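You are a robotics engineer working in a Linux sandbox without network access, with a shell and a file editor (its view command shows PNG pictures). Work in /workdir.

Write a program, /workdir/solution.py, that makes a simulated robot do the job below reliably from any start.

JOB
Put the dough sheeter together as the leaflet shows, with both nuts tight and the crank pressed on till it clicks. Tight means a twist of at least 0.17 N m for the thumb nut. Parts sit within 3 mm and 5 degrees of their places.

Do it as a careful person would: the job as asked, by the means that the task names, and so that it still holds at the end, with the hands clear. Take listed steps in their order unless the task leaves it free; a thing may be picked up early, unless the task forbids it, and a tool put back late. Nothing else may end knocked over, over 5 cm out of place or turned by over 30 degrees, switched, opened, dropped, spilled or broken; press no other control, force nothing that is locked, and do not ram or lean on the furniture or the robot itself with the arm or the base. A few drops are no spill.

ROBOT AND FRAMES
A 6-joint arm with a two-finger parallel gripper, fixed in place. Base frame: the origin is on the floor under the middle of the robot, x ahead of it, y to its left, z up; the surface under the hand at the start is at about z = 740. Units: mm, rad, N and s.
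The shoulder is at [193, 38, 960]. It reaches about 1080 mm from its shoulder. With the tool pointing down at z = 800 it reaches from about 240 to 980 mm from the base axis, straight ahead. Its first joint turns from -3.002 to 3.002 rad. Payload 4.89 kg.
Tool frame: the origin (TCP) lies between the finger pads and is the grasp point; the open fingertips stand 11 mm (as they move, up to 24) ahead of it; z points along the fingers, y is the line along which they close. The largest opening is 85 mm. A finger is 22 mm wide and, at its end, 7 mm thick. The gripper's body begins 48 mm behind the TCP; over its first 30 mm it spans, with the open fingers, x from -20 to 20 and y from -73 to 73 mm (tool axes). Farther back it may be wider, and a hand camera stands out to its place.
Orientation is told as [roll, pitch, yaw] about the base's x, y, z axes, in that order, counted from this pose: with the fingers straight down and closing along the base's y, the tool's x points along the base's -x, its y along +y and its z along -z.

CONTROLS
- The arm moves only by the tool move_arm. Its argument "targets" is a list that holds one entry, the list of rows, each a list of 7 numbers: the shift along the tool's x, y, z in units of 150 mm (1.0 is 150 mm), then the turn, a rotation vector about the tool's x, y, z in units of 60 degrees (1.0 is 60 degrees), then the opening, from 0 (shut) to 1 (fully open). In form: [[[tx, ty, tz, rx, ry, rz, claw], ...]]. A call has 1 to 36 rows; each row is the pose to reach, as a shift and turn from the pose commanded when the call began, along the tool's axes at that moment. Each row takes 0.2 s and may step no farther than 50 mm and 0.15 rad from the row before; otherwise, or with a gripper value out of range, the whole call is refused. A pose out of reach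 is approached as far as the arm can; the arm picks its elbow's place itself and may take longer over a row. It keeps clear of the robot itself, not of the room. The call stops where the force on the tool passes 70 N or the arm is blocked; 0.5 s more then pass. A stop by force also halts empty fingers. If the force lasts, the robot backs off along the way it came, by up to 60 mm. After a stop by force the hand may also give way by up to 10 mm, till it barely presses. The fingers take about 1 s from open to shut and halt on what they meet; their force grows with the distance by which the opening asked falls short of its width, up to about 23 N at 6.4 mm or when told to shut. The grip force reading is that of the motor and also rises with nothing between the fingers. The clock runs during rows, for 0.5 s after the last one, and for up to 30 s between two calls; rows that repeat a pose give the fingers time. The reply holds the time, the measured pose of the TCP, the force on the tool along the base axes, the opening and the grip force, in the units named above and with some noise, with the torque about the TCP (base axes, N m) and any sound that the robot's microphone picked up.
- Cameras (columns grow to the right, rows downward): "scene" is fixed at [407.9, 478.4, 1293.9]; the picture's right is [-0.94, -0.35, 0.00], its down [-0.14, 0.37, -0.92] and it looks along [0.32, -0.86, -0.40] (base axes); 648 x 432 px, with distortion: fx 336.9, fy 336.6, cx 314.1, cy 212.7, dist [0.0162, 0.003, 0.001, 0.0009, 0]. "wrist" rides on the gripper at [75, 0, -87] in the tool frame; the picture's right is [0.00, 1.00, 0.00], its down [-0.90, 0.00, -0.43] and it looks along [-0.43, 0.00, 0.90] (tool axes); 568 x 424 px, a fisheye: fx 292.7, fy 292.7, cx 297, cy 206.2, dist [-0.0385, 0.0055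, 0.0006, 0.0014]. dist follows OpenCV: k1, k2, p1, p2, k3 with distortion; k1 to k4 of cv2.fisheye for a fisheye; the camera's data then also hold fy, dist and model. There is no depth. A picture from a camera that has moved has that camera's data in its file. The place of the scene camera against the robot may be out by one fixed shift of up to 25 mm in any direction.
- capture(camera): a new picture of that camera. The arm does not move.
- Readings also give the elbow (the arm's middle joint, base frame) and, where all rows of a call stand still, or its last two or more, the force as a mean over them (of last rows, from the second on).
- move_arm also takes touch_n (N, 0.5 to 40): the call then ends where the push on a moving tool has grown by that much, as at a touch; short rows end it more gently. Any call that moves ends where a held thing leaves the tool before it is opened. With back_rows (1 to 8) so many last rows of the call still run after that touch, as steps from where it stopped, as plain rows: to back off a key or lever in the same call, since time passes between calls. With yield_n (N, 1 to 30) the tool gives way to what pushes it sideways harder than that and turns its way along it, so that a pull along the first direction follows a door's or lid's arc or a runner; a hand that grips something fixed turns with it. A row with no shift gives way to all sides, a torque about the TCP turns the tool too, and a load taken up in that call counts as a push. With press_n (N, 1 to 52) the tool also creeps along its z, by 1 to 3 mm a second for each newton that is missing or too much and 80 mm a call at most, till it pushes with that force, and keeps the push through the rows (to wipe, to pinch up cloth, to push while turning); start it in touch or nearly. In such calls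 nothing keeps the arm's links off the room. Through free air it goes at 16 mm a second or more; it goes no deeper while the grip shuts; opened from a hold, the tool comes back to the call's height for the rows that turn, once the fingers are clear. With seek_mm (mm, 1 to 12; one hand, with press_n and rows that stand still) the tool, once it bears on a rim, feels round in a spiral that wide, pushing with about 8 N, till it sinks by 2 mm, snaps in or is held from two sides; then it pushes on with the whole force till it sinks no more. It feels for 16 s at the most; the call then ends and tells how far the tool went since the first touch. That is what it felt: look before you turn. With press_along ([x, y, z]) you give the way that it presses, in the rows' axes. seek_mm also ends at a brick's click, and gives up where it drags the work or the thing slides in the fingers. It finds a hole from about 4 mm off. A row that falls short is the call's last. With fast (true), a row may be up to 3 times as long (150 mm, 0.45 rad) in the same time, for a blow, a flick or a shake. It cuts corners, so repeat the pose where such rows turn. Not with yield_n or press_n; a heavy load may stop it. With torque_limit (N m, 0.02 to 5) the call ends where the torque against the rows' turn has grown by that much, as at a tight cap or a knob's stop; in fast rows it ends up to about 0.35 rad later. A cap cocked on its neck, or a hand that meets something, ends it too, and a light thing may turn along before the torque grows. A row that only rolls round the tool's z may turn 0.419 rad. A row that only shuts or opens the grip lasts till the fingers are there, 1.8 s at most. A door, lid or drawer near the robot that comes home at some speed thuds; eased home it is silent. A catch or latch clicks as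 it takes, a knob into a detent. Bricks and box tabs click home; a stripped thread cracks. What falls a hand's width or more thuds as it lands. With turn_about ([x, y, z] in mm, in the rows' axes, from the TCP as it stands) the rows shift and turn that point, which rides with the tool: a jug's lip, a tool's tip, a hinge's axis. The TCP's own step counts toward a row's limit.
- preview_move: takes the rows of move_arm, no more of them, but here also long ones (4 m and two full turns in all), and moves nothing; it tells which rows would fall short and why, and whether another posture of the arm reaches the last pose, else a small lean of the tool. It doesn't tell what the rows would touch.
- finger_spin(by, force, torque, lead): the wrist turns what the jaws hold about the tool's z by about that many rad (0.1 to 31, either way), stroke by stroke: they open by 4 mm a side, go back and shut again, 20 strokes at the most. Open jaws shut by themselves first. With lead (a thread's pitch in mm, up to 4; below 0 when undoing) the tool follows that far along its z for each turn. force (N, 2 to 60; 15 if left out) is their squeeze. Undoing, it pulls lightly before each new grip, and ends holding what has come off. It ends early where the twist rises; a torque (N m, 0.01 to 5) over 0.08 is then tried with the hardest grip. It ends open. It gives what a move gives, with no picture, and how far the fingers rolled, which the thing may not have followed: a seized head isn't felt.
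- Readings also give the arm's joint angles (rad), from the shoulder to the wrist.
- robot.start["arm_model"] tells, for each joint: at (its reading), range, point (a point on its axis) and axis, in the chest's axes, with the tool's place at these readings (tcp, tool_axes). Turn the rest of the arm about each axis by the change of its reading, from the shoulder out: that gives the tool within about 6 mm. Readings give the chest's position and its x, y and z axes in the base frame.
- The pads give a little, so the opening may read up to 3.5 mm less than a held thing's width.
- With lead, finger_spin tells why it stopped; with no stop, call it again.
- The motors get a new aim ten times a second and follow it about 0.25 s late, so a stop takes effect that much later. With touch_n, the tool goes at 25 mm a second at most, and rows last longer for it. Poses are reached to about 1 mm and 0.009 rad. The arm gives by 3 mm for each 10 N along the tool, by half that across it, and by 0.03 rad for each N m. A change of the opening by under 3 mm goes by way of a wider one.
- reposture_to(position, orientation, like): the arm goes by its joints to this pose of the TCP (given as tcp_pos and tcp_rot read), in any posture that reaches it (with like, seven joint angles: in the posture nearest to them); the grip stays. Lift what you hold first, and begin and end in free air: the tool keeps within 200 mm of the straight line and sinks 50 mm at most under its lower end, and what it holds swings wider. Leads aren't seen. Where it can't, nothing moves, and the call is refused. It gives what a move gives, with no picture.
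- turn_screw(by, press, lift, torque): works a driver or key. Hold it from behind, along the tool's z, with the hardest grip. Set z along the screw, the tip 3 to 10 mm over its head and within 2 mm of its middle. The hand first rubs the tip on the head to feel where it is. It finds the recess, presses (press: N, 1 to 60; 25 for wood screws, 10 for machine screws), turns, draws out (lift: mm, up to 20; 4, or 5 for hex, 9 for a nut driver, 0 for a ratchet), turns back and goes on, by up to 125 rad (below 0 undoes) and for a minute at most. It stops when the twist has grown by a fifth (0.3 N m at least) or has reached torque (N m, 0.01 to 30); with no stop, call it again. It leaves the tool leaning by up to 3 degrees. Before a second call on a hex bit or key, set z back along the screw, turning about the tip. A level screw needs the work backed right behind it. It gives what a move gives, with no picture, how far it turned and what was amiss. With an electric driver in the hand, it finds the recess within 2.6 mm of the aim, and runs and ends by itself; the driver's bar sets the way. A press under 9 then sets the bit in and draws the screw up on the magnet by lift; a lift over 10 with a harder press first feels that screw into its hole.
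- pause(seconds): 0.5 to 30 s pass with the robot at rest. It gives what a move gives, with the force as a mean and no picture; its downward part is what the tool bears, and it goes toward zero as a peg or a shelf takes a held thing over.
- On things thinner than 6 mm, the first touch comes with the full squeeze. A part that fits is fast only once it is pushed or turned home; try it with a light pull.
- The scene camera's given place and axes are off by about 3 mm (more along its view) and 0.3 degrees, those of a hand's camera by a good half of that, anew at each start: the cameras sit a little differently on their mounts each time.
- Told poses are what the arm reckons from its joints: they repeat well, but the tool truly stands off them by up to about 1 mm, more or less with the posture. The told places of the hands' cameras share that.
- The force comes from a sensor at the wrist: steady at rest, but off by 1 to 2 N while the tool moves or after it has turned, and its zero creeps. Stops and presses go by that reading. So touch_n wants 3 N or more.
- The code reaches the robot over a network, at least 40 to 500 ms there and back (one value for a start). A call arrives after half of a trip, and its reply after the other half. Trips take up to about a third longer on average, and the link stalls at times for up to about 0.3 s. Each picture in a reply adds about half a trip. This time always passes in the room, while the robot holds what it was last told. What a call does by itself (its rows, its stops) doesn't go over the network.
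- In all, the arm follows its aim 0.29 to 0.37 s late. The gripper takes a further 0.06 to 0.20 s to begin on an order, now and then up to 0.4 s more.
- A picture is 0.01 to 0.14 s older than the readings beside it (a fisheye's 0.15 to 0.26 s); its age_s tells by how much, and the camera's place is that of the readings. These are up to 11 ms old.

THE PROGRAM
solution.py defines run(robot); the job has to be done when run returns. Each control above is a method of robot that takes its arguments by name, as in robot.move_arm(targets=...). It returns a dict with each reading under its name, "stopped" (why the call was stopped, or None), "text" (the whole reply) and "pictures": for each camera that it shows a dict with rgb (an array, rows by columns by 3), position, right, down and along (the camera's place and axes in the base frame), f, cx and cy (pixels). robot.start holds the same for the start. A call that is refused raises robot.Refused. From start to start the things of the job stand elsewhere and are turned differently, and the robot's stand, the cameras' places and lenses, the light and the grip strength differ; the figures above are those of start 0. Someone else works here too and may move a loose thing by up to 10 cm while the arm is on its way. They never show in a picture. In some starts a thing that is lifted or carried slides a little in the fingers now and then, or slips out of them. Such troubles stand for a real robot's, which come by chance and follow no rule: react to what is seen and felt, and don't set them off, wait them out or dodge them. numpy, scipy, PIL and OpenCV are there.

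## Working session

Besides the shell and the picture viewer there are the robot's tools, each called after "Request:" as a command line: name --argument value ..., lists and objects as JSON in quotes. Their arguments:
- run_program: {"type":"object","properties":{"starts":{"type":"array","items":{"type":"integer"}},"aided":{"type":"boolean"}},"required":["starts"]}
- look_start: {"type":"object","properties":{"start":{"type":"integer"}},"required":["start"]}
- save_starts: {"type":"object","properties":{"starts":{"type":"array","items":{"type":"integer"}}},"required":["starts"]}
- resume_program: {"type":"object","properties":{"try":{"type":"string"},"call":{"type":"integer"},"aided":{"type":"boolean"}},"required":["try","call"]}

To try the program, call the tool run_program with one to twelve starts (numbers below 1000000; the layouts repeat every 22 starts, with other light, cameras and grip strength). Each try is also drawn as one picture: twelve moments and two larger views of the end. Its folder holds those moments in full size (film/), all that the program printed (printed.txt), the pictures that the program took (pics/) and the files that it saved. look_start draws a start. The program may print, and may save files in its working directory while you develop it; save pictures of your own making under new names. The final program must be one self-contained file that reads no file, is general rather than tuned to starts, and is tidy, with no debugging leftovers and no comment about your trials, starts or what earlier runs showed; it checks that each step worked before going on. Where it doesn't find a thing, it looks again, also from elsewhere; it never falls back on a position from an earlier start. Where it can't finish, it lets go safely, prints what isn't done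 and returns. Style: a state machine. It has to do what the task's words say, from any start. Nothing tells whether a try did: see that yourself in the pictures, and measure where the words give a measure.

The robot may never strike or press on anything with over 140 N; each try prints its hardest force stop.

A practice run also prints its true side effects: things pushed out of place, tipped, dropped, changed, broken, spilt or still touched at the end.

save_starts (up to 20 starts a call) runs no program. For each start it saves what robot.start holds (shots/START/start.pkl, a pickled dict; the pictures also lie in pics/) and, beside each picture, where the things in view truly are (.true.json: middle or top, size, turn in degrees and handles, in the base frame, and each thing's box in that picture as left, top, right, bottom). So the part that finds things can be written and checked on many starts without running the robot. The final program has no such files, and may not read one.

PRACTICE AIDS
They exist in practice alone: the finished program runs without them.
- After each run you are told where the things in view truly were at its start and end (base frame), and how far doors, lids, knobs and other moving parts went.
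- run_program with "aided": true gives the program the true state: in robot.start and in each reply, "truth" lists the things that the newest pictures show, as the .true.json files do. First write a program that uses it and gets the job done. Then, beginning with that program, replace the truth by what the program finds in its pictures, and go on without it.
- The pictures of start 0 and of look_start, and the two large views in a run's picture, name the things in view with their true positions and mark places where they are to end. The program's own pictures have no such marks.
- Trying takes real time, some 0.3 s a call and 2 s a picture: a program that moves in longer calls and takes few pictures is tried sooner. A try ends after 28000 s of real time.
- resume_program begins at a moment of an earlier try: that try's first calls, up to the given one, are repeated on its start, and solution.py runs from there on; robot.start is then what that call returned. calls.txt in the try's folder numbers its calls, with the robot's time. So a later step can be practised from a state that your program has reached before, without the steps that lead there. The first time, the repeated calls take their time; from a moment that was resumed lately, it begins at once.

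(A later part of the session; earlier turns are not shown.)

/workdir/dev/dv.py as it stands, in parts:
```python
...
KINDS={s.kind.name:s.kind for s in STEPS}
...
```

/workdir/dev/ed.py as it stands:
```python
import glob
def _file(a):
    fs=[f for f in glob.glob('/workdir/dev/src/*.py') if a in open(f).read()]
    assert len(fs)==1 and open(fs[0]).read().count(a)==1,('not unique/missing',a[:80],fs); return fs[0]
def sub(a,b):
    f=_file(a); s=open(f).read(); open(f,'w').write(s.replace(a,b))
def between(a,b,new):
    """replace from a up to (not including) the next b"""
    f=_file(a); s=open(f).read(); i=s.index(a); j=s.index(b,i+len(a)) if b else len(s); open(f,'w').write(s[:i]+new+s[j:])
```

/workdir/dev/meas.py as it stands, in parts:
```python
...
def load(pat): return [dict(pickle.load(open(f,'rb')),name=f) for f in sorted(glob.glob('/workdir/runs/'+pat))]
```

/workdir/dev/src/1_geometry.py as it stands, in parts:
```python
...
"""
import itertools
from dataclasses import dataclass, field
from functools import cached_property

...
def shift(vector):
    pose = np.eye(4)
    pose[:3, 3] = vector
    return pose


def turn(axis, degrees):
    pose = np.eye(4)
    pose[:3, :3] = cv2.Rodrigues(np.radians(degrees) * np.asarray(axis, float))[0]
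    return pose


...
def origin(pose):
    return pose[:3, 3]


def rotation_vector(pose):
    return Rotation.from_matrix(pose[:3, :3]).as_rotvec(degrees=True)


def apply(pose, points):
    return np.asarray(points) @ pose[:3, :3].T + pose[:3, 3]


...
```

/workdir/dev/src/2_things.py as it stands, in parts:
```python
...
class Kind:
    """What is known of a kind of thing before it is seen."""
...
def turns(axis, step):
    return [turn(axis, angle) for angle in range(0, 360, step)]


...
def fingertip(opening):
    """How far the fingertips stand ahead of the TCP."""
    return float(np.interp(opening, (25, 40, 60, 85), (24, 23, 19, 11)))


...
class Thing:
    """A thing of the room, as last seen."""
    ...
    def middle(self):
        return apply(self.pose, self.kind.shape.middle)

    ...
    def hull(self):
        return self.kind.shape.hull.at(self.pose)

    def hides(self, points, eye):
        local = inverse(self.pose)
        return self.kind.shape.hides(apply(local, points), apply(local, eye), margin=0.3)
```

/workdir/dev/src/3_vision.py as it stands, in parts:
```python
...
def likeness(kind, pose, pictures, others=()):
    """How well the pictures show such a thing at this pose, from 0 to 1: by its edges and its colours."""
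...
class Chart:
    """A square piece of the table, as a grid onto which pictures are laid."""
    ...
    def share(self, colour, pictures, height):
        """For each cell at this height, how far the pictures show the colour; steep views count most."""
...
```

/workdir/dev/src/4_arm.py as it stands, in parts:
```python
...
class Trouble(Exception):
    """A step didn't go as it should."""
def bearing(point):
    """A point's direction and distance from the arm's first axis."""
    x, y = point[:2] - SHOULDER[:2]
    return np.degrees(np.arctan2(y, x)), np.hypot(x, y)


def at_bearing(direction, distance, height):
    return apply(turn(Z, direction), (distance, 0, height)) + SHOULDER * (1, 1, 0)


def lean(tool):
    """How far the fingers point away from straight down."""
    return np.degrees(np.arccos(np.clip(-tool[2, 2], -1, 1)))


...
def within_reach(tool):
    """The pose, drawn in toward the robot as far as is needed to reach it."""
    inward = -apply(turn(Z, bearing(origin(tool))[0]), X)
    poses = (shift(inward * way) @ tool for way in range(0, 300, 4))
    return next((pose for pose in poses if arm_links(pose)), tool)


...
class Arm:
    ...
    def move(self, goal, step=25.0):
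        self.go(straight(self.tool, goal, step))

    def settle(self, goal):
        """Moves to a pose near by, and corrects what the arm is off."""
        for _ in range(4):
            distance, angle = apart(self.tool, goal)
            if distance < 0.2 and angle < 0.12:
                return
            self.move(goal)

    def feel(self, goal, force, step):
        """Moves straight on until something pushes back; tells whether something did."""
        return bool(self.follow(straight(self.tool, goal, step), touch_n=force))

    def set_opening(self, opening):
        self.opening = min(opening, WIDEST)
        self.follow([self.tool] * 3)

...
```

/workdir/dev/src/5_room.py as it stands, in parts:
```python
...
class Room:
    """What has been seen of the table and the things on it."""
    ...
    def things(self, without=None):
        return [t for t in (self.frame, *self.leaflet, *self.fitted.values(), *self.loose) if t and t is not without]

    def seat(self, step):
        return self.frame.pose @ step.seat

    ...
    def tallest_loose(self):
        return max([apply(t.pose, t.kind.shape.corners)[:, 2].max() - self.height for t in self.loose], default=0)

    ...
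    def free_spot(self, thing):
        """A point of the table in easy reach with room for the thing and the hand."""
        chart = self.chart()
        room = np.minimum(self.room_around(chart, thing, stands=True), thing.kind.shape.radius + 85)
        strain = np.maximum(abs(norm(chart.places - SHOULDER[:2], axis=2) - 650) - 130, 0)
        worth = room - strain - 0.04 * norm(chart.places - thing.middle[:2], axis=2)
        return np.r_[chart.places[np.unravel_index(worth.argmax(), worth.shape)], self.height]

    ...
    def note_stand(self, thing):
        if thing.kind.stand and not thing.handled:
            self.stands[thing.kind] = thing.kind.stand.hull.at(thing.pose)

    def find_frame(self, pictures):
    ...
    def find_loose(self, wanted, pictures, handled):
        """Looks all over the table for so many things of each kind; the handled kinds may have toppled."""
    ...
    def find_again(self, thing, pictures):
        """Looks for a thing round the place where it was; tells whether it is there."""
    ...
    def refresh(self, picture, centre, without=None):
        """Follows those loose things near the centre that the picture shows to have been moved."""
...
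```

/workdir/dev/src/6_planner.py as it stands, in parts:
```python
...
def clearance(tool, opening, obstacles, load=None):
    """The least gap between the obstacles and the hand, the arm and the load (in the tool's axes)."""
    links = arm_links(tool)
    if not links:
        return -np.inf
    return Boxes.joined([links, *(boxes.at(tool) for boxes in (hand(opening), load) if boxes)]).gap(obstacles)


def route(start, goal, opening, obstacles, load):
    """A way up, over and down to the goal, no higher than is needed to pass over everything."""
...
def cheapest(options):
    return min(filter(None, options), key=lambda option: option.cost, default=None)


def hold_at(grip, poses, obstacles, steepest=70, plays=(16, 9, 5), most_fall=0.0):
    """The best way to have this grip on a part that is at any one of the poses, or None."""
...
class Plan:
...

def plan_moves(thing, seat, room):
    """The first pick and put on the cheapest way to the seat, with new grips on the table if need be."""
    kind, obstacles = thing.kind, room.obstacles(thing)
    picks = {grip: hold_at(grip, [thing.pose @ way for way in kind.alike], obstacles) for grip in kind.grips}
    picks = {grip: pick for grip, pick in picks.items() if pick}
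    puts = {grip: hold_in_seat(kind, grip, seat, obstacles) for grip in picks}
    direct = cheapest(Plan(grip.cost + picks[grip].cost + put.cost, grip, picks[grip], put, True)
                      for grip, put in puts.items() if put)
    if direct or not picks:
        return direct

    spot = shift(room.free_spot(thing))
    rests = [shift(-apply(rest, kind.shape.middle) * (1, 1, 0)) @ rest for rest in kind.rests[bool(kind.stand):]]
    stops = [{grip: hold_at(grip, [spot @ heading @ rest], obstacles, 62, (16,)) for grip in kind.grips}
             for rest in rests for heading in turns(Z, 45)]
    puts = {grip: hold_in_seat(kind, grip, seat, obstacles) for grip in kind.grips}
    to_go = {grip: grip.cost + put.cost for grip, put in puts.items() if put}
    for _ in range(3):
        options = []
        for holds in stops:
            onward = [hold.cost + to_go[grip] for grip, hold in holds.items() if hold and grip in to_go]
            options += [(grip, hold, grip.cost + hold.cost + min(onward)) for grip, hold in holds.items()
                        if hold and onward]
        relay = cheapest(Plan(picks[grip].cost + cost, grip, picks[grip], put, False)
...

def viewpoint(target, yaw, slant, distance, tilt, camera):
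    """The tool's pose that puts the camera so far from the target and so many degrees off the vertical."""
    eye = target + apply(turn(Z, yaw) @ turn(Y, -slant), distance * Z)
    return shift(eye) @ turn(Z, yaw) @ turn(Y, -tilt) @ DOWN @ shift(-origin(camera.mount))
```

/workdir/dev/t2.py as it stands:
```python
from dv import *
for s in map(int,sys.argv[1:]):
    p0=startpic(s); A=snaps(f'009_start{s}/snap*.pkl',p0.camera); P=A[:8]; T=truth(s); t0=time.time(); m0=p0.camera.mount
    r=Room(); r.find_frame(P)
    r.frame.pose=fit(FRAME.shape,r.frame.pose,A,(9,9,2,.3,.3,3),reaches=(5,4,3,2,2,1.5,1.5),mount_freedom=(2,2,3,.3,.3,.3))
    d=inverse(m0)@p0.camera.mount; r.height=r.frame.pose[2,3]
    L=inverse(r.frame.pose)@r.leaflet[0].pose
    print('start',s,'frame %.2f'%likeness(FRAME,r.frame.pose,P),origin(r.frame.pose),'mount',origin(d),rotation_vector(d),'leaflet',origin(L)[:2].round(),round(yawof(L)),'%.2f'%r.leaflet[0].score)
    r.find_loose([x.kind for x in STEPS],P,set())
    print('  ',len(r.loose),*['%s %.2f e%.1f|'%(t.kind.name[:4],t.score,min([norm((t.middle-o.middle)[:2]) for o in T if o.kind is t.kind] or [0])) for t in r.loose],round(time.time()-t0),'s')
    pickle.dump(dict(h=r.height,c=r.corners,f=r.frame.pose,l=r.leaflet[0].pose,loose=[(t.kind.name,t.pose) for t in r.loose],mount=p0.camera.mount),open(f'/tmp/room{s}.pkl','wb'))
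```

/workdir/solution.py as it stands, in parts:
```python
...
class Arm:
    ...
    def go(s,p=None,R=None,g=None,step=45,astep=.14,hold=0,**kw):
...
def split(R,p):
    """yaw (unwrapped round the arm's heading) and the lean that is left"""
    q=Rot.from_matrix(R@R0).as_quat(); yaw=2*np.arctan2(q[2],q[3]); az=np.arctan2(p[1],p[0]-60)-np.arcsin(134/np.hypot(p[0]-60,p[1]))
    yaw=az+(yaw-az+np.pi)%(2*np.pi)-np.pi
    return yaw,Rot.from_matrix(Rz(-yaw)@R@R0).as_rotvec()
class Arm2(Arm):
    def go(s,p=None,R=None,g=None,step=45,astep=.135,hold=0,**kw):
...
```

View /workdir/v/m.png

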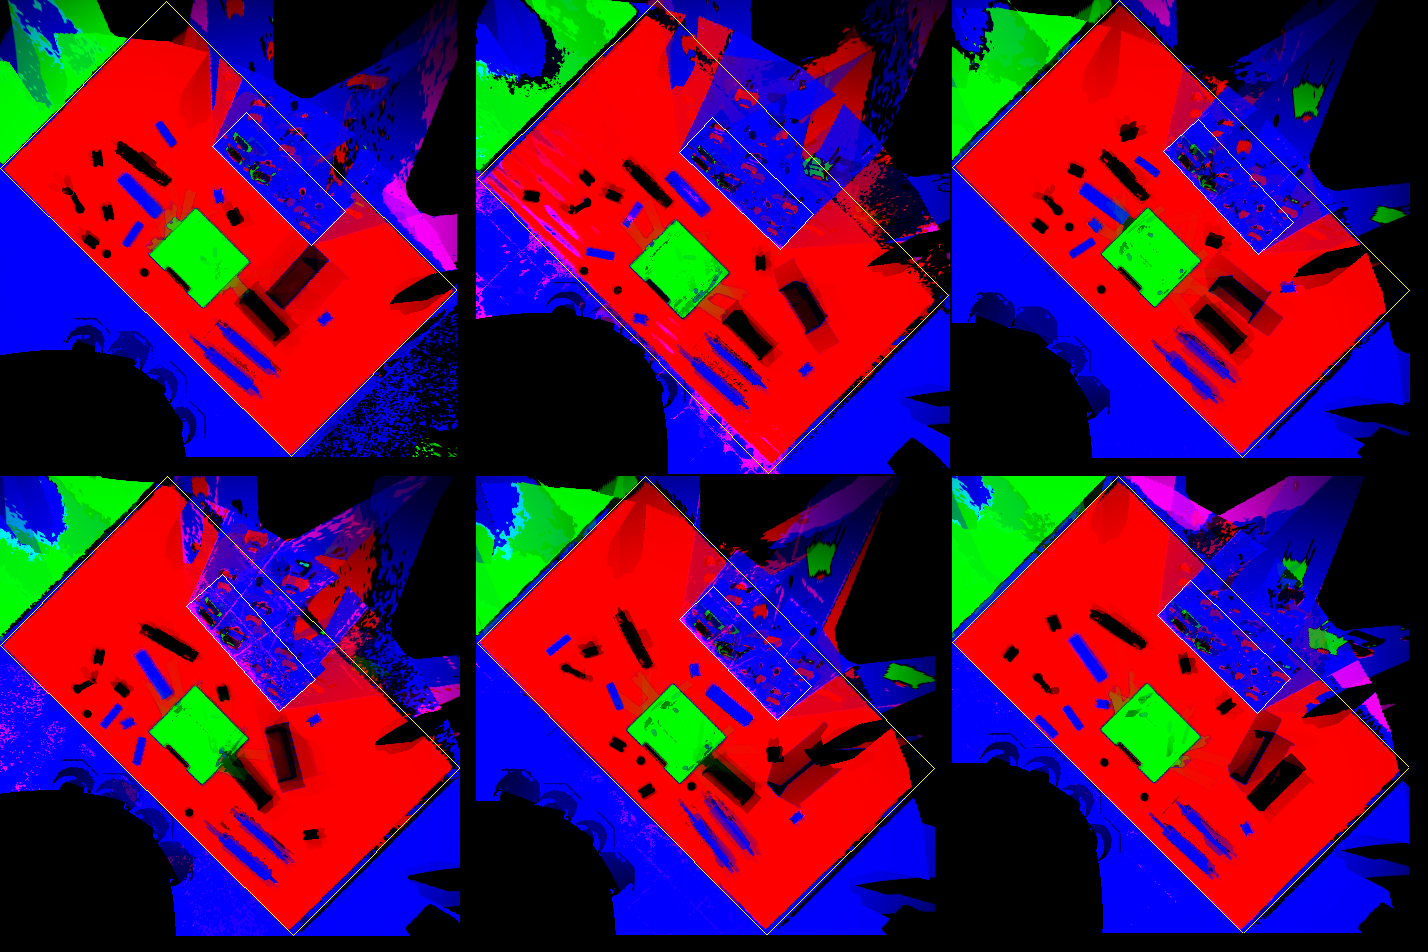

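```bash
cd /workdir/dev; export OMP_NUM_THREADS=1 OPENBLAS_NUM_THREADS=1; (python t2.py 4 7 12 13 > /tmp/a.txt 2>&1 &) ; python t2.py 14 16 17 19 21 > /tmp/b.txt 2>&1; sleep 3; cat /tmp/a.txt /tmp/b.txt
cat >> dv.py <<'E'
def loadroom(f):
    d=pickle.load(open(f,'rb')); r=Room(); r.height=d['h']; r.corners=d['c']; r.frame=Thing(FRAME,d['f']); r.leaflet=[Thing(LEAFLET,d['l'])]; r.loose=[Thing(KINDS[n],p,.6) for n,p in d['loose']]
    for t in r.leaflet+r.loose: r.note_stand(t)
    return r
E
cat > t6.py <<'E'
from dv import *
for s in map(int,sys.argv[1:]):
    r=loadroom(f'/tmp/room{s}.pkl'); print('start',s)
    for st in STEPS:
        c=[t for t in r.loose if t.kind is st.kind]
        if not c: print('  ',st.name,'missing'); r.fitted[st]=Thing(st.kind,r.seat(st)); continue
        t=c[0]; t0=time.time(); p=plan_moves(t,r.seat(st),r)
        if p:
            F=inverse(r.frame.pose)@p.put.tool
            print('  %-16s r%4d'%(st.name,bearing(t.middle)[1]),'direct' if p.final else 'RELAY ','w%g'%p.grip.width,'at',origin(p.grip.tool).round(),'pick lean %d open %g'%(lean(p.pick.tool),p.pick.opening),'put lean %d open %g fall %g'%(lean(p.put.tool),p.put.opening,p.put.fall),'z',F[:3,2].round(1),'x',F[:3,0].round(1),'%.1fs'%(time.time()-t0))
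        else: print('  ',st.name,'NO PLAN r',bearing(t.middle),'%.1fs'%(time.time()-t0))
        r.loose.remove(t); r.fitted[st]=Thing(st.kind,r.seat(st))
E
python t6.py 21 4
```

```text
start 4 frame 0.76 [ 424.4  -587.95  739.97] mount [2.39 0.23 0.39] [-0.17  0.04 -0.26] leaflet [  2. 264.] 0 0.62
   17 driv 0.54 e0.3| plai 0.54 e0.8| feed 0.69 e1.3| take 0.62 e1.2| fing 0.61 e1.8| flou 0.55 e2.0| cap  0.72 e1.8| cap  0.65 e1.3| gap  0.67 e1.8| gap  0.66 e1.5| top  0.68 e0.8| top  0.67 e1.8| bed  0.63 e1.0| bed  0.62 e1.0| cran 0.68 e0.0| thum 0.75 e1.2| thum 0.72 e1.2| 28 s
start 7 frame 0.79 [ 425.02 -445.89  741.28] mount [ 1.59  1.36 -1.68] [-0.24  0.12  0.03] leaflet [ 42. 249.] -1 0.63
   17 driv 0.66 e1.2| plai 0.60 e1.4| feed 0.71 e1.5| take 0.62 e0.9| fing 0.61 e0.2| flou 0.63 e1.9| cap  0.69 e1.0| cap  0.64 e0.1| gap  0.70 e0.9| gap  0.68 e1.0| top  0.67 e1.2| top  0.65 e0.8| bed  0.63 e0.7| bed  0.61 e1.3| cran 0.69 e0.0| thum 0.75 e1.2| thum 0.73 e0.8| 31 s
start 12 frame 0.74 [ 460.03 -481.71  739.6 ] mount [-0.14  1.09 -0.5 ] [-0.32  0.09  0.14] leaflet [ 91. 232.] 4 0.58
   17 driv 0.54 e1.3| plai 0.50 e3.9| feed 0.68 e0.7| take 0.56 e1.0| fing 0.62 e0.6| flou 0.55 e2.2| cap  0.68 e0.6| cap  0.66 e0.9| gap  0.73 e0.6| gap  0.65 e0.8| top  0.76 e1.0| top  0.69 e1.3| bed  0.65 e0.9| bed  0.63 e1.3| cran 0.69 e0.0| thum 0.72 e0.7| thum 0.62 e1.5| 27 s
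start 13 frame 0.76 [ 567.46 -516.63  736.99] mount [-0.18 -0.57  0.89] [-0.23 -0.11  0.28] leaflet [ 25. 244.] 1 0.55
   17 driv 0.63 e0.2| plai 0.65 e1.8| feed 0.75 e2.6| take 0.60 e1.6| fing 0.67 e1.9| flou 0.66 e3.3| cap  0.72 e2.1| cap  0.62 e1.5| gap  0.72 e1.7| gap  0.64 e2.4| top  0.76 e1.7| top  0.70 e1.1| bed  0.68 e1.6| bed  0.67 e1.6| cran 0.67 e0.0| thum 0.72 e1.3| thum 0.62 e0.9| 28 s
start 14 frame 0.74 [ 531.09 -409.6   739.21] mount [ 0.13 -1.33 -0.31] [-0.19  0.03 -0.28] leaflet [ 26. 267.] -1 0.71
   17 driv 0.63 e0.8| plai 0.67 e1.6| feed 0.66 e1.3| take 0.65 e1.9| fing 0.62 e0.6| flou 0.56 e1.9| cap  0.69 e1.0| cap  0.64 e0.5| gap  0.73 e1.3| gap  0.67 e1.7| top  0.74 e0.9| top  0.69 e1.5| bed  0.69 e2.1| bed  0.68 e0.7| cran 0.36 e0.0| thum 0.59 e0.6| thum 0.57 e1.6| 27 s
start 16 frame 0.77 [ 532.24 -481.36  741.  ] mount [ 2.03  1.91 -2.89] [0.07 0.02 0.03] leaflet [-56. 212.] 0 0.71
   17 driv 0.66 e1.2| plai 0.68 e1.5| feed 0.65 e2.6| take 0.64 e1.8| fing 0.63 e2.0| flou 0.61 e3.6| cap  0.73 e1.6| cap  0.64 e1.5| gap  0.76 e2.3| gap  0.66 e2.3| top  0.73 e1.9| top  0.66 e2.2| bed  0.70 e1.4| bed  0.68 e1.8| cran 0.65 e0.0| thum 0.70 e1.5| thum 0.64 e1.9| 29 s
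start 17 frame 0.75 [ 390.35 -623.07  739.55] mount [0.86 1.62 0.98] [-0.11  0.15  0.07] leaflet [  7. 243.] -2 0.65
   17 driv 0.60 e1.5| plai 0.50 e1.8| feed 0.68 e2.2| take 0.63 e1.1| fing 0.64 e0.6| flou 0.67 e3.3| cap  0.69 e1.9| cap  0.63 e1.5| gap  0.71 e1.5| gap  0.65 e1.2| top  0.75 e2.1| top  0.72 e1.6| bed  0.67 e1.8| bed  0.65 e1.9| cran 0.71 e0.0| thum 0.71 e1.7| thum 0.65 e1.5| 27 s
start 19 frame 0.75 [ 567.66 -516.15  738.76] mount [0.96 1.61 0.88] [-0.    0.05 -0.05] leaflet [-10. 241.] 2 0.67
   17 driv 0.64 e2.1| plai 0.61 e1.7| feed 0.71 e2.1| take 0.64 e1.0| fing 0.63 e1.4| flou 0.65 e2.0| cap  0.67 e1.4| cap  0.63 e1.6| gap  0.72 e2.3| gap  0.72 e1.4| top  0.69 e1.9| top  0.69 e1.8| bed  0.71 e1.0| bed  0.69 e1.7| cran 0.68 e0.0| thum 0.70 e1.4| thum 0.65 e1.4| 29 s
start 21 frame 0.67 [ 350.41 -588.14  741.17] mount [-5.39  3.94  3.18] [0.35 0.02 0.19] leaflet [-109.  256.] -1 0.47
   17 driv 0.58 e1.7| plai 0.64 e2.8| feed 0.65 e2.2| take 0.63 e2.6| fing 0.64 e3.2| flou 0.53 e2.1| cap  0.73 e3.1| cap  0.66 e2.2| gap  0.61 e3.5| gap  0.61 e3.7| top  0.74 e3.0| top  0.71 e2.9| bed  0.61 e3.9| bed  0.55 e3.0| cran 0.64 e0.0| thum 0.69 e2.4| thum 0.61 e2.3| 28 s
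start 21
  flour pan        r 818 direct w38 at [14.  0. 32.] pick lean 0 open 54 put lean 0 open 47 fall 0 z [ 0.  0. -1.] x [-1.  0. -0.] 0.2s
  take-off table   r 814 direct w58 at [-0.  0. 51.] pick lean 0 open 74 put lean 0 open 67 fall 0 z [ 0.  0. -1.] x [-1.  0. -0.] 0.2s
  feed table       r 684 direct w58 at [-0.  0. 85.] pick lean 0 open 74 put lean 0 open 67 fall 0 z [-0.  0. -1.] x [-1.  0.  0.] 0.3s
  left bed block   r1021 RELAY  w42 at [-9.  0. 31.] pick lean 29 open 58 put lean 29 open 58 fall 0 z [ 0.   0.5 -0.9] x [ 0.  -0.9 -0.5] 4.6s
  right bed block  r 640 direct w24 at [ 0.  0. 35.] pick lean 0 open 40 put lean 0 open 33 fall 7 z [ 0.  0. -1.] x [-0. -1. -0.] 0.9s
  drive roller     r 469 direct w40 at [ 0.  0. 15.] pick lean 0 open 56 put lean 39 open 49 fall 8 z [ 0.   0.6 -0.8] x [-1.  0.  0.] 3.2s
  left gap block   r 781 direct w24 at [ 0.  0. 49.] pick lean 0 open 40 put lean 0 open 33 fall 0 z [ 0.  0. -1.] x [-0. -1. -0.] 0.6s
  right gap block  r 977 RELAY  w24 at [ 0. -7. 47.] pick lean 30 open 40 put lean 30 open 40 fall 0 z [ 0.   0.5 -0.9] x [ 0.  -0.9 -0.5] 3.6s
  plain roller     r 546 direct w40 at [ 0.  0. 10.] pick lean 0 open 56 put lean 0 open 49 fall 0 z [ 0.  0. -1.] x [-1.  0. -0.] 0.3s
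  finger guard     r 882 direct w12 at [-0.  0. 59.] pick lean 0 open 28 put lean 0 open 21 fall 0 z [ 0.  0. -1.] x [-1.  0. -0.] 0.2s
  left top block   r 893 direct w24 at [ 0.  0. 36.] pick lean 0 open 40 put lean 0 open 33 fall 10 z [ 0.  0. -1.] x [-0. -1. -0.] 0.8s
  right top block  r 813 direct w24 at [ 0.  0. 36.] pick lean 0 open 40 put lean 0 open 33 fall 10 z [ 0.  0. -1.] x [-0. -1. -0.] 1.1s
  left cap bar     r 751 direct w24 at [ 0.  0. 26.] pick lean 0 open 40 put lean 0 open 33 fall 0 z [ 0.  0. -1.] x [-0. -1. -0.] 0.2s
  right cap bar    r 846 direct w24 at [ 0.  0. 26.] pick lean 0 open 40 put lean 0 open 33 fall 0 z [ 0.  0. -1.] x [-0. -1. -0.] 0.2s
  left thumb nut   r 452 direct w23.6 at [-0.  0. 28.] pick lean 0 open 39.6 put lean 0 open 32.6 fall 0 z [ 0.  0. -1.] x [-0.3 -1.  -0. ] 0.8s
  right thumb nut  r 767 direct w23.6 at [-0.  0. 28.] pick lean 0 open 39.6 put lean 0 open 32.6 fall 0 z [ 0.  0. -1.] x [-0.5 -0.9 -0. ] 0.8s
  crank            r 622 direct w26 at [-13.   0.  27.] pick lean 45 open 42 put lean 45 open 35 fall 0 z [-0.7  0.  -0.7] x [-0.7  0.   0.7] 0.1s
start 4
  flour pan        r 798 direct w38 at [14.  0. 32.] pick lean 0 open 54 put lean 0 open 47 fall 0 z [ 0. -0. -1.] x [-1.  0. -0.] 0.2s
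   take-off table NO PLAN r (np.float64(-36.64876012954745), np.float64(693.6870027136194)) 0.1s
  feed table       r 823 direct w58 at [-0.  0. 85.] pick lean 0 open 74 put lean 0 open 67 fall 0 z [ 0. -0. -1.] x [-1.  0. -0.] 0.2s
  left bed block   r 880 direct w24 at [ 0.  0. 35.] pick lean 0 open 40 put lean 0 open 33 fall 7 z [ 0.  0. -1.] x [-0. -1. -0.] 0.6s
  right bed block  r 841 direct w24 at [ 0.  0. 35.] pick lean 0 open 40 put lean 0 open 33 fall 7 z [ 0.  0. -1.] x [-0. -1. -0.] 0.9s
  drive roller     r 514 direct w40 at [ 0.  0. 15.] pick lean 0 open 56 put lean 40 open 49 fall 8 z [ 0.   0.6 -0.8] x [ 1. -0.  0.] 3.1s
  left gap block   r 848 direct w24 at [ 0.  0. 49.] pick lean 0 open 40 put lean 0 open 33 fall 0 z [ 0.  0. -1.] x [-0. -1. -0.] 0.4s
  right gap block  r 640 direct w24 at [ 0.  0. 49.] pick lean 0 open 40 put lean 0 open 33 fall 0 z [ 0. -0. -1.] x [ 0. -1.  0.] 0.6s
  plain roller     r 590 direct w40 at [ 0.  0. 10.] pick lean 0 open 56 put lean 0 open 49 fall 0 z [ 0.  0. -1.] x [-1.  0. -0.] 0.3s
  finger guard     r 889 direct w12 at [-0.  0. 59.] pick lean 0 open 28 put lean 0 open 21 fall 0 z [ 0. -0. -1.] x [-1.  0. -0.] 0.2s
  left top block   r 731 direct w24 at [ 0.  0. 36.] pick lean 0 open 40 put lean 0 open 33 fall 10 z [ 0.  0. -1.] x [-0. -1. -0.] 1.0s
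  right top block  r 888 direct w24 at [ 0.  0. 36.] pick lean 0 open 40 put lean 0 open 33 fall 10 z [ 0.  0. -1.] x [-0. -1. -0.] 0.8s
  left cap bar     r 995 direct w24 at [  0. -12.  30.] pick lean 30 open 40 put lean 30 open 33 fall 0 z [ 0.   0.5 -0.9] x [-0.  -0.9 -0.5] 0.1s
  right cap bar    r 679 direct w24 at [ 0.  0. 26.] pick lean 0 open 40 put lean 0 open 33 fall 0 z [ 0.  0. -1.] x [-0. -1. -0.] 0.3s
  left thumb nut   r 580 direct w23.6 at [-0.  0. 28.] pick lean 0 open 39.6 put lean 0 open 32.6 fall 0 z [ 0.  0. -1.] x [ 0. -1. -0.] 0.8s
  right thumb nut  r 607 direct w23.6 at [-0.  0. 28.] pick lean 0 open 39.6 put lean 0 open 32.6 fall 0 z [ 0.  0. -1.] x [-0.3 -1.  -0. ] 0.7s
  crank            r 760 direct w26 at [-13.   0.  27.] pick lean 45 open 42 put lean 44 open 35 fall 0 z [-0.7  0.  -0.7] x [-0.7  0.   0.7] 0.0s
```

```bash
cd /workdir/dev; export OMP_NUM_THREADS=1 OPENBLAS_NUM_THREADS=1; python - <<'E'
from ed import *
sub('import itertools\n','import itertools\nfrom collections import Counter\n')
between('def viewpoint(',None,'''def plan_clearing(thing, room):
    """A pick and put that sets the thing down in a free spot, out of another's way."""
    kind, obstacles = thing.kind, room.obstacles(thing)
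    stops = stopovers(thing, room)
    plans = []
    for grip in kind.grips:
        pick = hold_at(grip, [thing.pose @ way for way in kind.alike], obstacles)
        put = pick and hold_at(grip, stops, obstacles, 62, (16,))
        plans.append(put and Plan(grip.cost + pick.cost + put.cost, grip, pick, put, False))
    return cheapest(plans)


def viewpoints(thing, room, camera, slants, sides, distances):
    """Those poses of the tool that are free and show the thing, from so far off the vertical and to the side."""
    obstacles = room.obstacles(floor=room.tallest_loose())
    for slant, side, distance in itertools.product(slants, sides, distances):
        facing = turn(Z, bearing(thing.middle)[0] + side) @ turn(Y, -slant)
        eye = thing.middle + apply(facing, distance * Z)
        tool = shift(eye) @ facing @ turn(Y, 10) @ DOWN @ shift(-origin(camera.mount))
        if clearance(tool, WIDEST, obstacles) > 20 and not any(other.hides(thing.middle[None], eye)[0]
                                                               for other in room.things(thing)):
            yield tool


''')
sub('''    spot = shift(room.free_spot(thing))
    rests = [shift(-apply(rest, kind.shape.middle) * (1, 1, 0)) @ rest for rest in kind.rests[bool(kind.stand):]]
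    stops = [{grip: hold_at(grip, [spot @ heading @ rest], obstacles, 62, (16,)) for grip in kind.grips}
             for rest in rests for heading in turns(Z, 45)]
''','''    stops = [{grip: hold_at(grip, [pose], obstacles, 62, (16,)) for grip in kind.grips}
             for pose in stopovers(thing, room)]
''')
sub('''def plan_moves(thing, seat, room):''','''def stopovers(thing, room):
    """The poses in which the thing could be set down in a free spot."""
    kind, spot = thing.kind, shift(room.free_spot(thing))
    return [spot @ heading @ shift(-apply(rest, kind.shape.middle) * (1, 1, 0)) @ rest
            for rest in kind.rests[bool(kind.stand):] for heading in turns(Z, 45)]


def plan_moves(thing, seat, room):''')
E
cat > src/7_job.py <<'E'
# ---------------------------------------------------------------------------------------- the job

HOVER = 14  # how far over its guides a part is held for the last look
MOST_SETBACKS = 6  # for each step


class Assembly:
    """The job as a state machine. Each state is a method that returns the next state."""

    def __init__(self, robot):
        self.arm, self.room = Arm(robot), Room()
        self.step = self.part = self.plan = None
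        self.in_hand = None  # the held part's pose in the tool's axes
        self.handled = set()  # the kinds that have been in the hand
        self.setbacks = Counter()

    def run(self, state):
        while state:
            try:
                state = state()
            except Trouble as trouble:
                state = self.after(trouble)

    def after(self, trouble):
        print(f"{self.step.name if self.step else 'survey'}: {trouble}")
        self.setbacks[self.step] += 1
        return None

    # helpers

    def to_do(self):
        return [step for step in STEPS if step not in self.room.fitted]

    def travel(self, goal):
        load = None if self.in_hand is None else self.part.kind.shape.hull.at(self.in_hand)
        obstacles = self.room.obstacles(floor=self.room.tallest_loose())
        self.arm.go(route(self.arm.tool, goal, max(self.arm.width, self.arm.opening), obstacles, load))

    def picture_from(self, tool):
        self.travel(tool)
        return self.arm.picture()

    def sweep(self):
        """Pictures from high above, to the left and to the right for as far as the table goes."""
        pictures, first = [], bearing(origin(self.arm.tool))[0]
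        for side, start in ((1, first), (-1, first - 23)):
            for direction in start + 23 * side * np.arange(6):
                ahead = Chart(at_bearing(direction, 720, 0), 90)
                if pictures and ahead.share("wood", pictures, TABLE_TOP).mean() < 0.2:
                    break
                for distance, tilt in ((580, 12), (815, 0)):
                    pictures.append(self.picture_from(within_reach(
                        shift(at_bearing(direction, distance, TABLE_TOP + 330)) @ turn(Z, direction) @ turn(Y, tilt) @ DOWN)))
        return pictures

    def frame_pictures(self):
        """Pictures of the frame from all round."""
        views = [next(viewpoints(self.room.frame, self.room, self.arm.camera, [slant, slant - 12], [side],
                                 (250, 280, 320)), None)
                 for slant, side in ((12, -140), (35, -80), (0, -20), (40, 10), (35, 80), (12, 130))]
        return [self.picture_from(view) for view in views if view is not None]

    def goal(self, height):
        """The tool's pose that holds the part so far short of where it is to go."""
        way = self.room.seat(self.step)[:3, 2] if self.plan.final else Z
        return shift(height * way) @ self.plan.put.part @ inverse(self.in_hand)

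    def height(self):
        """How far the part in the hand is short of where it is to go."""
        return (origin(self.arm.tool) - origin(self.goal(0))) @ (origin(self.goal(1)) - origin(self.goal(0)))

    # states

    def survey(self):
        """Finds the frame, sets the camera right by it and finds the loose parts."""
        room, pictures = self.room, self.sweep()
        room.find_frame(pictures)
        near = self.frame_pictures()
        room.frame.pose = fit(FRAME.shape, room.frame.pose, near, (9, 9, 0.3, 0.05, 0.05, 3), room.things(room.frame),
                              reaches=(6, 5, 4, 3, 2, 2, 1.5, 1.5), mount_freedom=(1, 1, 1.5, 0.15, 0.15, 0.15))
        room.height = room.frame.pose[2, 3]
        room.find_loose([step.kind for step in self.to_do()], pictures + near, self.handled)
        return self.choose

    def choose(self):
        """Takes up the leaflet's next step."""
        if not self.to_do():
            return self.finish
        self.step = self.to_do()[0]
        parts = [thing for thing in self.room.loose if thing.kind is self.step.kind]
        if not parts:
            raise Trouble("it wasn't found")
        self.part = min(parts, key=lambda thing: (not thing.handled, bearing(thing.middle)[1]))
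        return self.locate

    def locate(self):
        """Looks where the part and its neighbours are now."""
        self.arm.opening = WIDEST
        views = viewpoints(self.part, self.room, self.arm.camera, (10, 22, 35), (0, 60, -60), (300, 380))
        for view in itertools.islice(views, 0, 5, 2):
            picture = self.picture_from(view)
            if self.room.find_again(self.part, [picture]):
                self.room.refresh(picture, self.part.middle, self.part)
                return self.prepare
        raise Trouble("it isn't where it was")

    def prepare(self):
        """Plans the grip; where there is no room for one, the nearest neighbour is moved first."""
        self.plan = plan_moves(self.part, self.room.seat(self.step), self.room)
        if not self.plan:
            neighbours = [thing for thing in self.room.loose if thing is not self.part]
            self.part = min(neighbours, key=lambda thing: thing.hull.gap(self.part.hull, 200), default=self.part)
            self.plan = plan_clearing(self.part, self.room)
        if not self.plan:
            raise Trouble("there is no way to grip it")
        return self.reach

    def reach(self):
        """Has a close look at the part and puts the open fingers round it."""
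        pick, kind, others = self.plan.pick, self.part.kind, self.room.things(self.part)
        self.arm.opening = pick.opening
        pictures = [self.picture_from(pick.tool @ shift(-BACK_OFF * Z))]
        pose = fit(kind.shape, pick.part, pictures, ON_TABLE / 8, others, reaches=(5, 4, 3, 2, 2))
        if likeness(kind, pose, pictures, others) < 0.8 * SEEN:
            raise Trouble("it has been moved")
        self.part.pose = pose
        tool = pose @ self.plan.grip.tool
        self.arm.move(tool @ shift(-(BACK_OFF - 10) * Z))
        if self.arm.feel(tool, 6, 4):
            raise Trouble("the fingers met something")
        self.arm.settle(tool)
        return self.grasp

    def grasp(self):
        self.in_hand = inverse(self.plan.grip.tool)
        self.arm.set_opening(0)
        if not -4.5 < self.arm.width - self.plan.grip.width < 2:
            raise Trouble(f"the fingers shut to {self.arm.width:.0f} mm")
        self.part.handled = True
        self.handled.add(self.part.kind)
        self.room.loose.remove(self.part)
        self.arm.move(shift(20 * Z) @ self.arm.tool, 5)
        return self.carry

    def carry(self):
        self.travel(self.goal(HOVER + self.plan.final * self.part.kind.travel))
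        return self.align

    def align(self):
        """Looks how the part sits in the fingers and where exactly its guides are."""
        kind, frame, pictures = self.part.kind, self.room.frame, [self.arm.picture()]
        pads = self.arm.tool @ shift((fingertip(self.arm.width) - 8) * Z)
        self.part.pose = fit(kind.shape, self.arm.tool @ self.in_hand, pictures, (1, 0.3, 0.15, 0.2, 1.5, 0.2),
                             pivot=pads, reaches=(6, 4, 3, 2, 2))
        if likeness(kind, self.part.pose, pictures) < 0.5 * SEEN:
            raise Trouble("it has slid in the fingers")
        self.in_hand = inverse(self.arm.tool) @ self.part.pose
        if not self.plan.final:
            return self.set_down
        seen = fit(FRAME.shape, frame.pose, pictures, (0.5, 0.5, 0.05, 0, 0, 0.05),
                   [self.part, *self.room.things(frame)], shift(origin(self.goal(0))))
        self.plan.put.part = seen @ inverse(frame.pose) @ self.plan.put.part
        frame.pose = seen
        return self.screw if kind is THUMB_NUT else self.press_on if kind is CRANK else self.insert

    def set_down(self):
        self.arm.move(self.goal(4))
        self.arm.feel(self.goal(-2), 3, 1)
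        return self.release

    def insert(self):
        """Feels the part into its guides and down to its seat."""
        travel, fall = self.part.kind.travel, self.plan.put.fall
        self.arm.settle(self.goal(travel + 3))
        for height, step in ((travel - 6, 1), (fall + 3, 3), (fall or -2, 1)):
            if (fall or -2) <= height < self.height() and self.arm.feel(self.goal(height), 5, step):
                break
        if self.height() > fall + 2:
            raise Trouble(f"it sticks {self.height():.0f} mm over its seat")
        return self.release

    def screw(self):
        raise Trouble("not written")

    def press_on(self):
        raise Trouble("not written")

    def release(self):
        self.arm.set_opening(self.plan.put.opening)
        self.part.pose, self.in_hand = self.plan.put.part, None
        self.arm.move(self.arm.tool @ shift(-BACK_OFF * Z), 8)
        if self.plan.final:
            return self.verify
        self.room.loose.append(self.part)
        return self.choose

    def verify(self):
        """Looks whether the part sits in its place."""
        kind, pictures, others = self.part.kind, [self.arm.picture()], self.room.things()
        pose = fit(kind.shape, self.part.pose, pictures, (0.3, 0.3, 2, 0.5, 0.5, 0.5), others, reaches=(5, 4, 3, 2, 2))
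        self.part.score = likeness(kind, pose, pictures, others)
        self.room.fitted[self.step] = self.part
        return self.choose

    def finish(self):
        return None


E
cat > src/8_run.py <<'E'
def run(robot):
    job = Assembly(robot)
    job.run(job.survey)
E
cat > src/9_dev.py <<'E'


# ---- development wrapper
import pickle, time, os, io, json
np.set_printoptions(suppress=True, precision=2, linewidth=170)
_G = globals()
_NAMES = {id(v): k for k, v in list(_G.items()) if isinstance(v, Kind) or (isinstance(v, type) and v.__module__ == Kind.__module__)}
_STEPS = {id(s): i for i, s in enumerate(STEPS)}
class _P(pickle.Pickler):
    def persistent_id(self, o):
        if id(o) in _NAMES: return ('g', _NAMES[id(o)])
        if id(o) in _STEPS: return ('s', _STEPS[id(o)])
class _U(pickle.Unpickler):
    def persistent_load(self, p): return _G[p[1]] if p[0] == 'g' else STEPS[p[1]]
def _six(T): return '(%5.2f %5.2f %5.2f |%5.2f %5.2f %5.2f)' % (*origin(T), *rotation_vector(T))
class _Robot:
    def __init__(self, robot, n=0):
        self.r, self.n, self.start, self.Refused, self.job, self.tag = robot, n, robot.start, robot.Refused, None, ''
        self.log = open('log.txt', 'w', buffering=1)
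    def __getattr__(self, name):
        def call(**k):
            rep = getattr(self.r, name)(**k); self.n += 1; j = self.job
            if name == 'capture':
                d = dict(rep['pictures']['wrist'], tool=j.arm.tool, width=j.arm.width, mount=j.arm.camera.mount, truth=rep.get('truth'))
                pickle.dump(d, open('pic_%03d_%s.pkl' % (self.n, self.tag), 'wb'))
            else:
                T = shift(rep['tcp_pos']); T[:3, :3] = Rotation.from_euler('xyz', rep['tcp_rot']).as_matrix()
                F = j.room.frame.pose if j.room.frame else SAME
                opts = {a: (np.round(b, 2).tolist()) for a, b in k.items() if a != 'targets'}
                heard = [l for l in rep['text'].split('\n') if l.split(':')[0] not in rep or l.startswith('sound')]
                print('    #%d t%.0f %s%s %s p%s F%s M%s w%.1f g%.0f %s %s' % (self.n, rep['t'], name[:6], len(k['targets'][0]) if 'targets' in k else '', opts or '', origin(inverse(F) @ T).round(1),
                      (F[:3, :3].T @ rep['wrist_force']).round(1), (F[:3, :3].T @ rep['moment']).round(2), rep['gripper_width'], rep['grasp_force'], rep['stopped'] or '', ' / '.join(heard)[:400]), file=self.log)
            return rep
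        return call
def _spy(R):
    f0, l0 = _G['fit'], _G['likeness']
    import sys
    def f(shape, pose, pictures, *a, **k):
        out = f0(shape, pose, pictures, *a, **k); who = sys._getframe(1).f_code.co_name
        if who not in ('find',):
            c = shift(shape.middle); print('      fit', who, 'frame' if shape is FRAME.shape else '', _six(inverse(pose @ c) @ out @ c), file=R.log)
        return out
    def l(kind, *a, **k):
        out = l0(kind, *a, **k); who = sys._getframe(1).f_code.co_name
        if who not in ('find',): print('      likeness', who, kind.name, '%.2f' % out, file=R.log)
        return out
    _G['fit'], _G['likeness'] = f, l
_STATES = 'survey choose locate prepare reach grasp carry align set_down insert screw press_on release verify finish recover give_up push_home inspect tamp search'.split()
def _wrap(job, R, stop):
    for name in _STATES:
        if hasattr(job, name):
            def state(f=getattr(job, name), name=name):
                R.tag = name; step = job.step.name if job.step else ''
                print('%s [%s] call %d cpu %.0f' % (name.upper(), step, R.n, time.process_time()), file=R.log)
                d = {k: v for k, v in vars(job).items() if k not in _STATES and k != 'arm'}
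                _P(open('state_%03d_%s.pkl' % (R.n, name), 'wb')).dump((d, {k: v for k, v in vars(job.arm).items() if k not in ('robot', 'reply')}))
                if stop and stop(job, name): return None
                return f()
            setattr(job, name, state)
def load_job(path, robot=None):
    d, a = _U(open(path, 'rb')).load(); job = Assembly.__new__(Assembly); vars(job).update(d)
    job.arm = Arm.__new__(Arm); vars(job.arm).update(a); job.arm.robot = robot; job.arm.reply = robot and robot.start
    return job
RESUME = STOP = SCRIPT = None
def run(robot):
    if RESUME:
        n, name = os.path.basename(RESUME)[6:-4].split('_', 1); R = _Robot(robot, int(n)); job = load_job(RESUME, R)
    else:
        R = _Robot(robot); job = Assembly(R); name = 'survey'
    R.job = job; _spy(R); _wrap(job, R, STOP); m0 = job.arm.camera.mount
    after = job.after
    def noted(t):
        print('TROUBLE', t, file=R.log); return after(t)
    type(job).after = lambda self, t: noted(t)
    if SCRIPT: SCRIPT(job, R)
    else: job.run(getattr(job, name))
    print('END mount', _six(inverse(m0) @ job.arm.camera.mount), 'calls', R.n, 'cpu %.0f' % time.process_time(), 'left', len(job.to_do()), file=R.log)
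E
cat > mk.sh <<'E'
#!/bin/bash
# dev build; extra lines from stdin args
cd /workdir; cat dev/src/[1-9]*.py > solution.py; for a in "$@"; do if [ -f "$a" ]; then cat "$a" >> solution.py; else echo "$a" >> solution.py; fi; done; python -m py_compile solution.py && wc -l solution.py
E
chmod +x mk.sh; sed -i 's/\[1-8\]/[1-9]/' dv.py; ./mk.sh
```

```text
1407 solution.py
```

Request:
run_program --starts '[16]'

```text
start 16: the program ran to its end; ended at 221 s after 94 calls; force stops 0; side effects: sheeter out is still touched; picture: runs/010_start16/film.png
truly, at the start (base frame, mm): feed table middle [838.0, -366.0, 789.0], turned 36.0 degrees; take-off table middle [729.0, -335.0, 772.0], turned -131.0 degrees; flour pan middle [471.0, -829.0, 751.0], turned 55.0 degrees; bed block middle [928.0, -275.0, 751.0], turned 157.0 degrees; bed block middle [309.0, -526.0, 751.0], turned -6.0 degrees; gap block middle [969.0, -390.0, 761.0], turned 21.0 degrees; gap block middle [353.0, -684.0, 761.0], turned -176.0 degrees; top block middle [473.0, -331.0, 750.0], turned 135.0 degrees; top block middle [272.0, -630.0, 750.0], turned -67.0 degrees; plain roller middle [691.0, -214.0, 774.0], turned -35.0 degrees; drive roller middle [621.0, -182.0, 774.0], turned -25.0 degrees; finger guard middle [424.0, -742.0, 776.0], turned -135.0 degrees; cap bar middle [372.0, -407.0, 746.0], turned 79.0 degrees; cap bar middle [402.0, -618.0, 746.0], turned 104.0 degrees; thumb nut middle [664.0, -588.0, 748.0], turned -174.0 degrees; thumb nut middle [192.0, -620.0, 748.0], turned 104.0 degrees
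truly, at the end (base frame, mm): feed table middle [808.0, -36.0, 789.0], turned -1.0 degrees; take-off table middle [492.0, -441.0, 796.0], turned 45.0 degrees; flour pan middle [531.0, -481.0, 765.0], turned -135.0 degrees; bed block middle [928.0, -275.0, 751.0], turned 157.0 degrees; bed block middle [309.0, -526.0, 751.0], turned -6.0 degrees; gap block middle [969.0, -390.0, 761.0], turned 21.0 degrees; gap block middle [353.0, -684.0, 761.0], turned -176.0 degrees; top block middle [473.0, -331.0, 750.0], turned 135.0 degrees; top block middle [272.0, -630.0, 750.0], turned -67.0 degrees; plain roller middle [691.0, -214.0, 774.0], turned -35.0 degrees; drive roller middle [621.0, -182.0, 774.0], turned -25.0 degrees; finger guard middle [424.0, -742.0, 776.0], turned -135.0 degrees; cap bar middle [372.0, -407.0, 746.0], turned 79.0 degrees; cap bar middle [402.0, -618.0, 746.0], turned 104.0 degrees; thumb nut middle [664.0, -588.0, 748.0], turned -174.0 degrees; thumb nut middle [192.0, -620.0, 748.0], turned 104.0 degrees
take-off table: it sticks 10 mm over its seat
```

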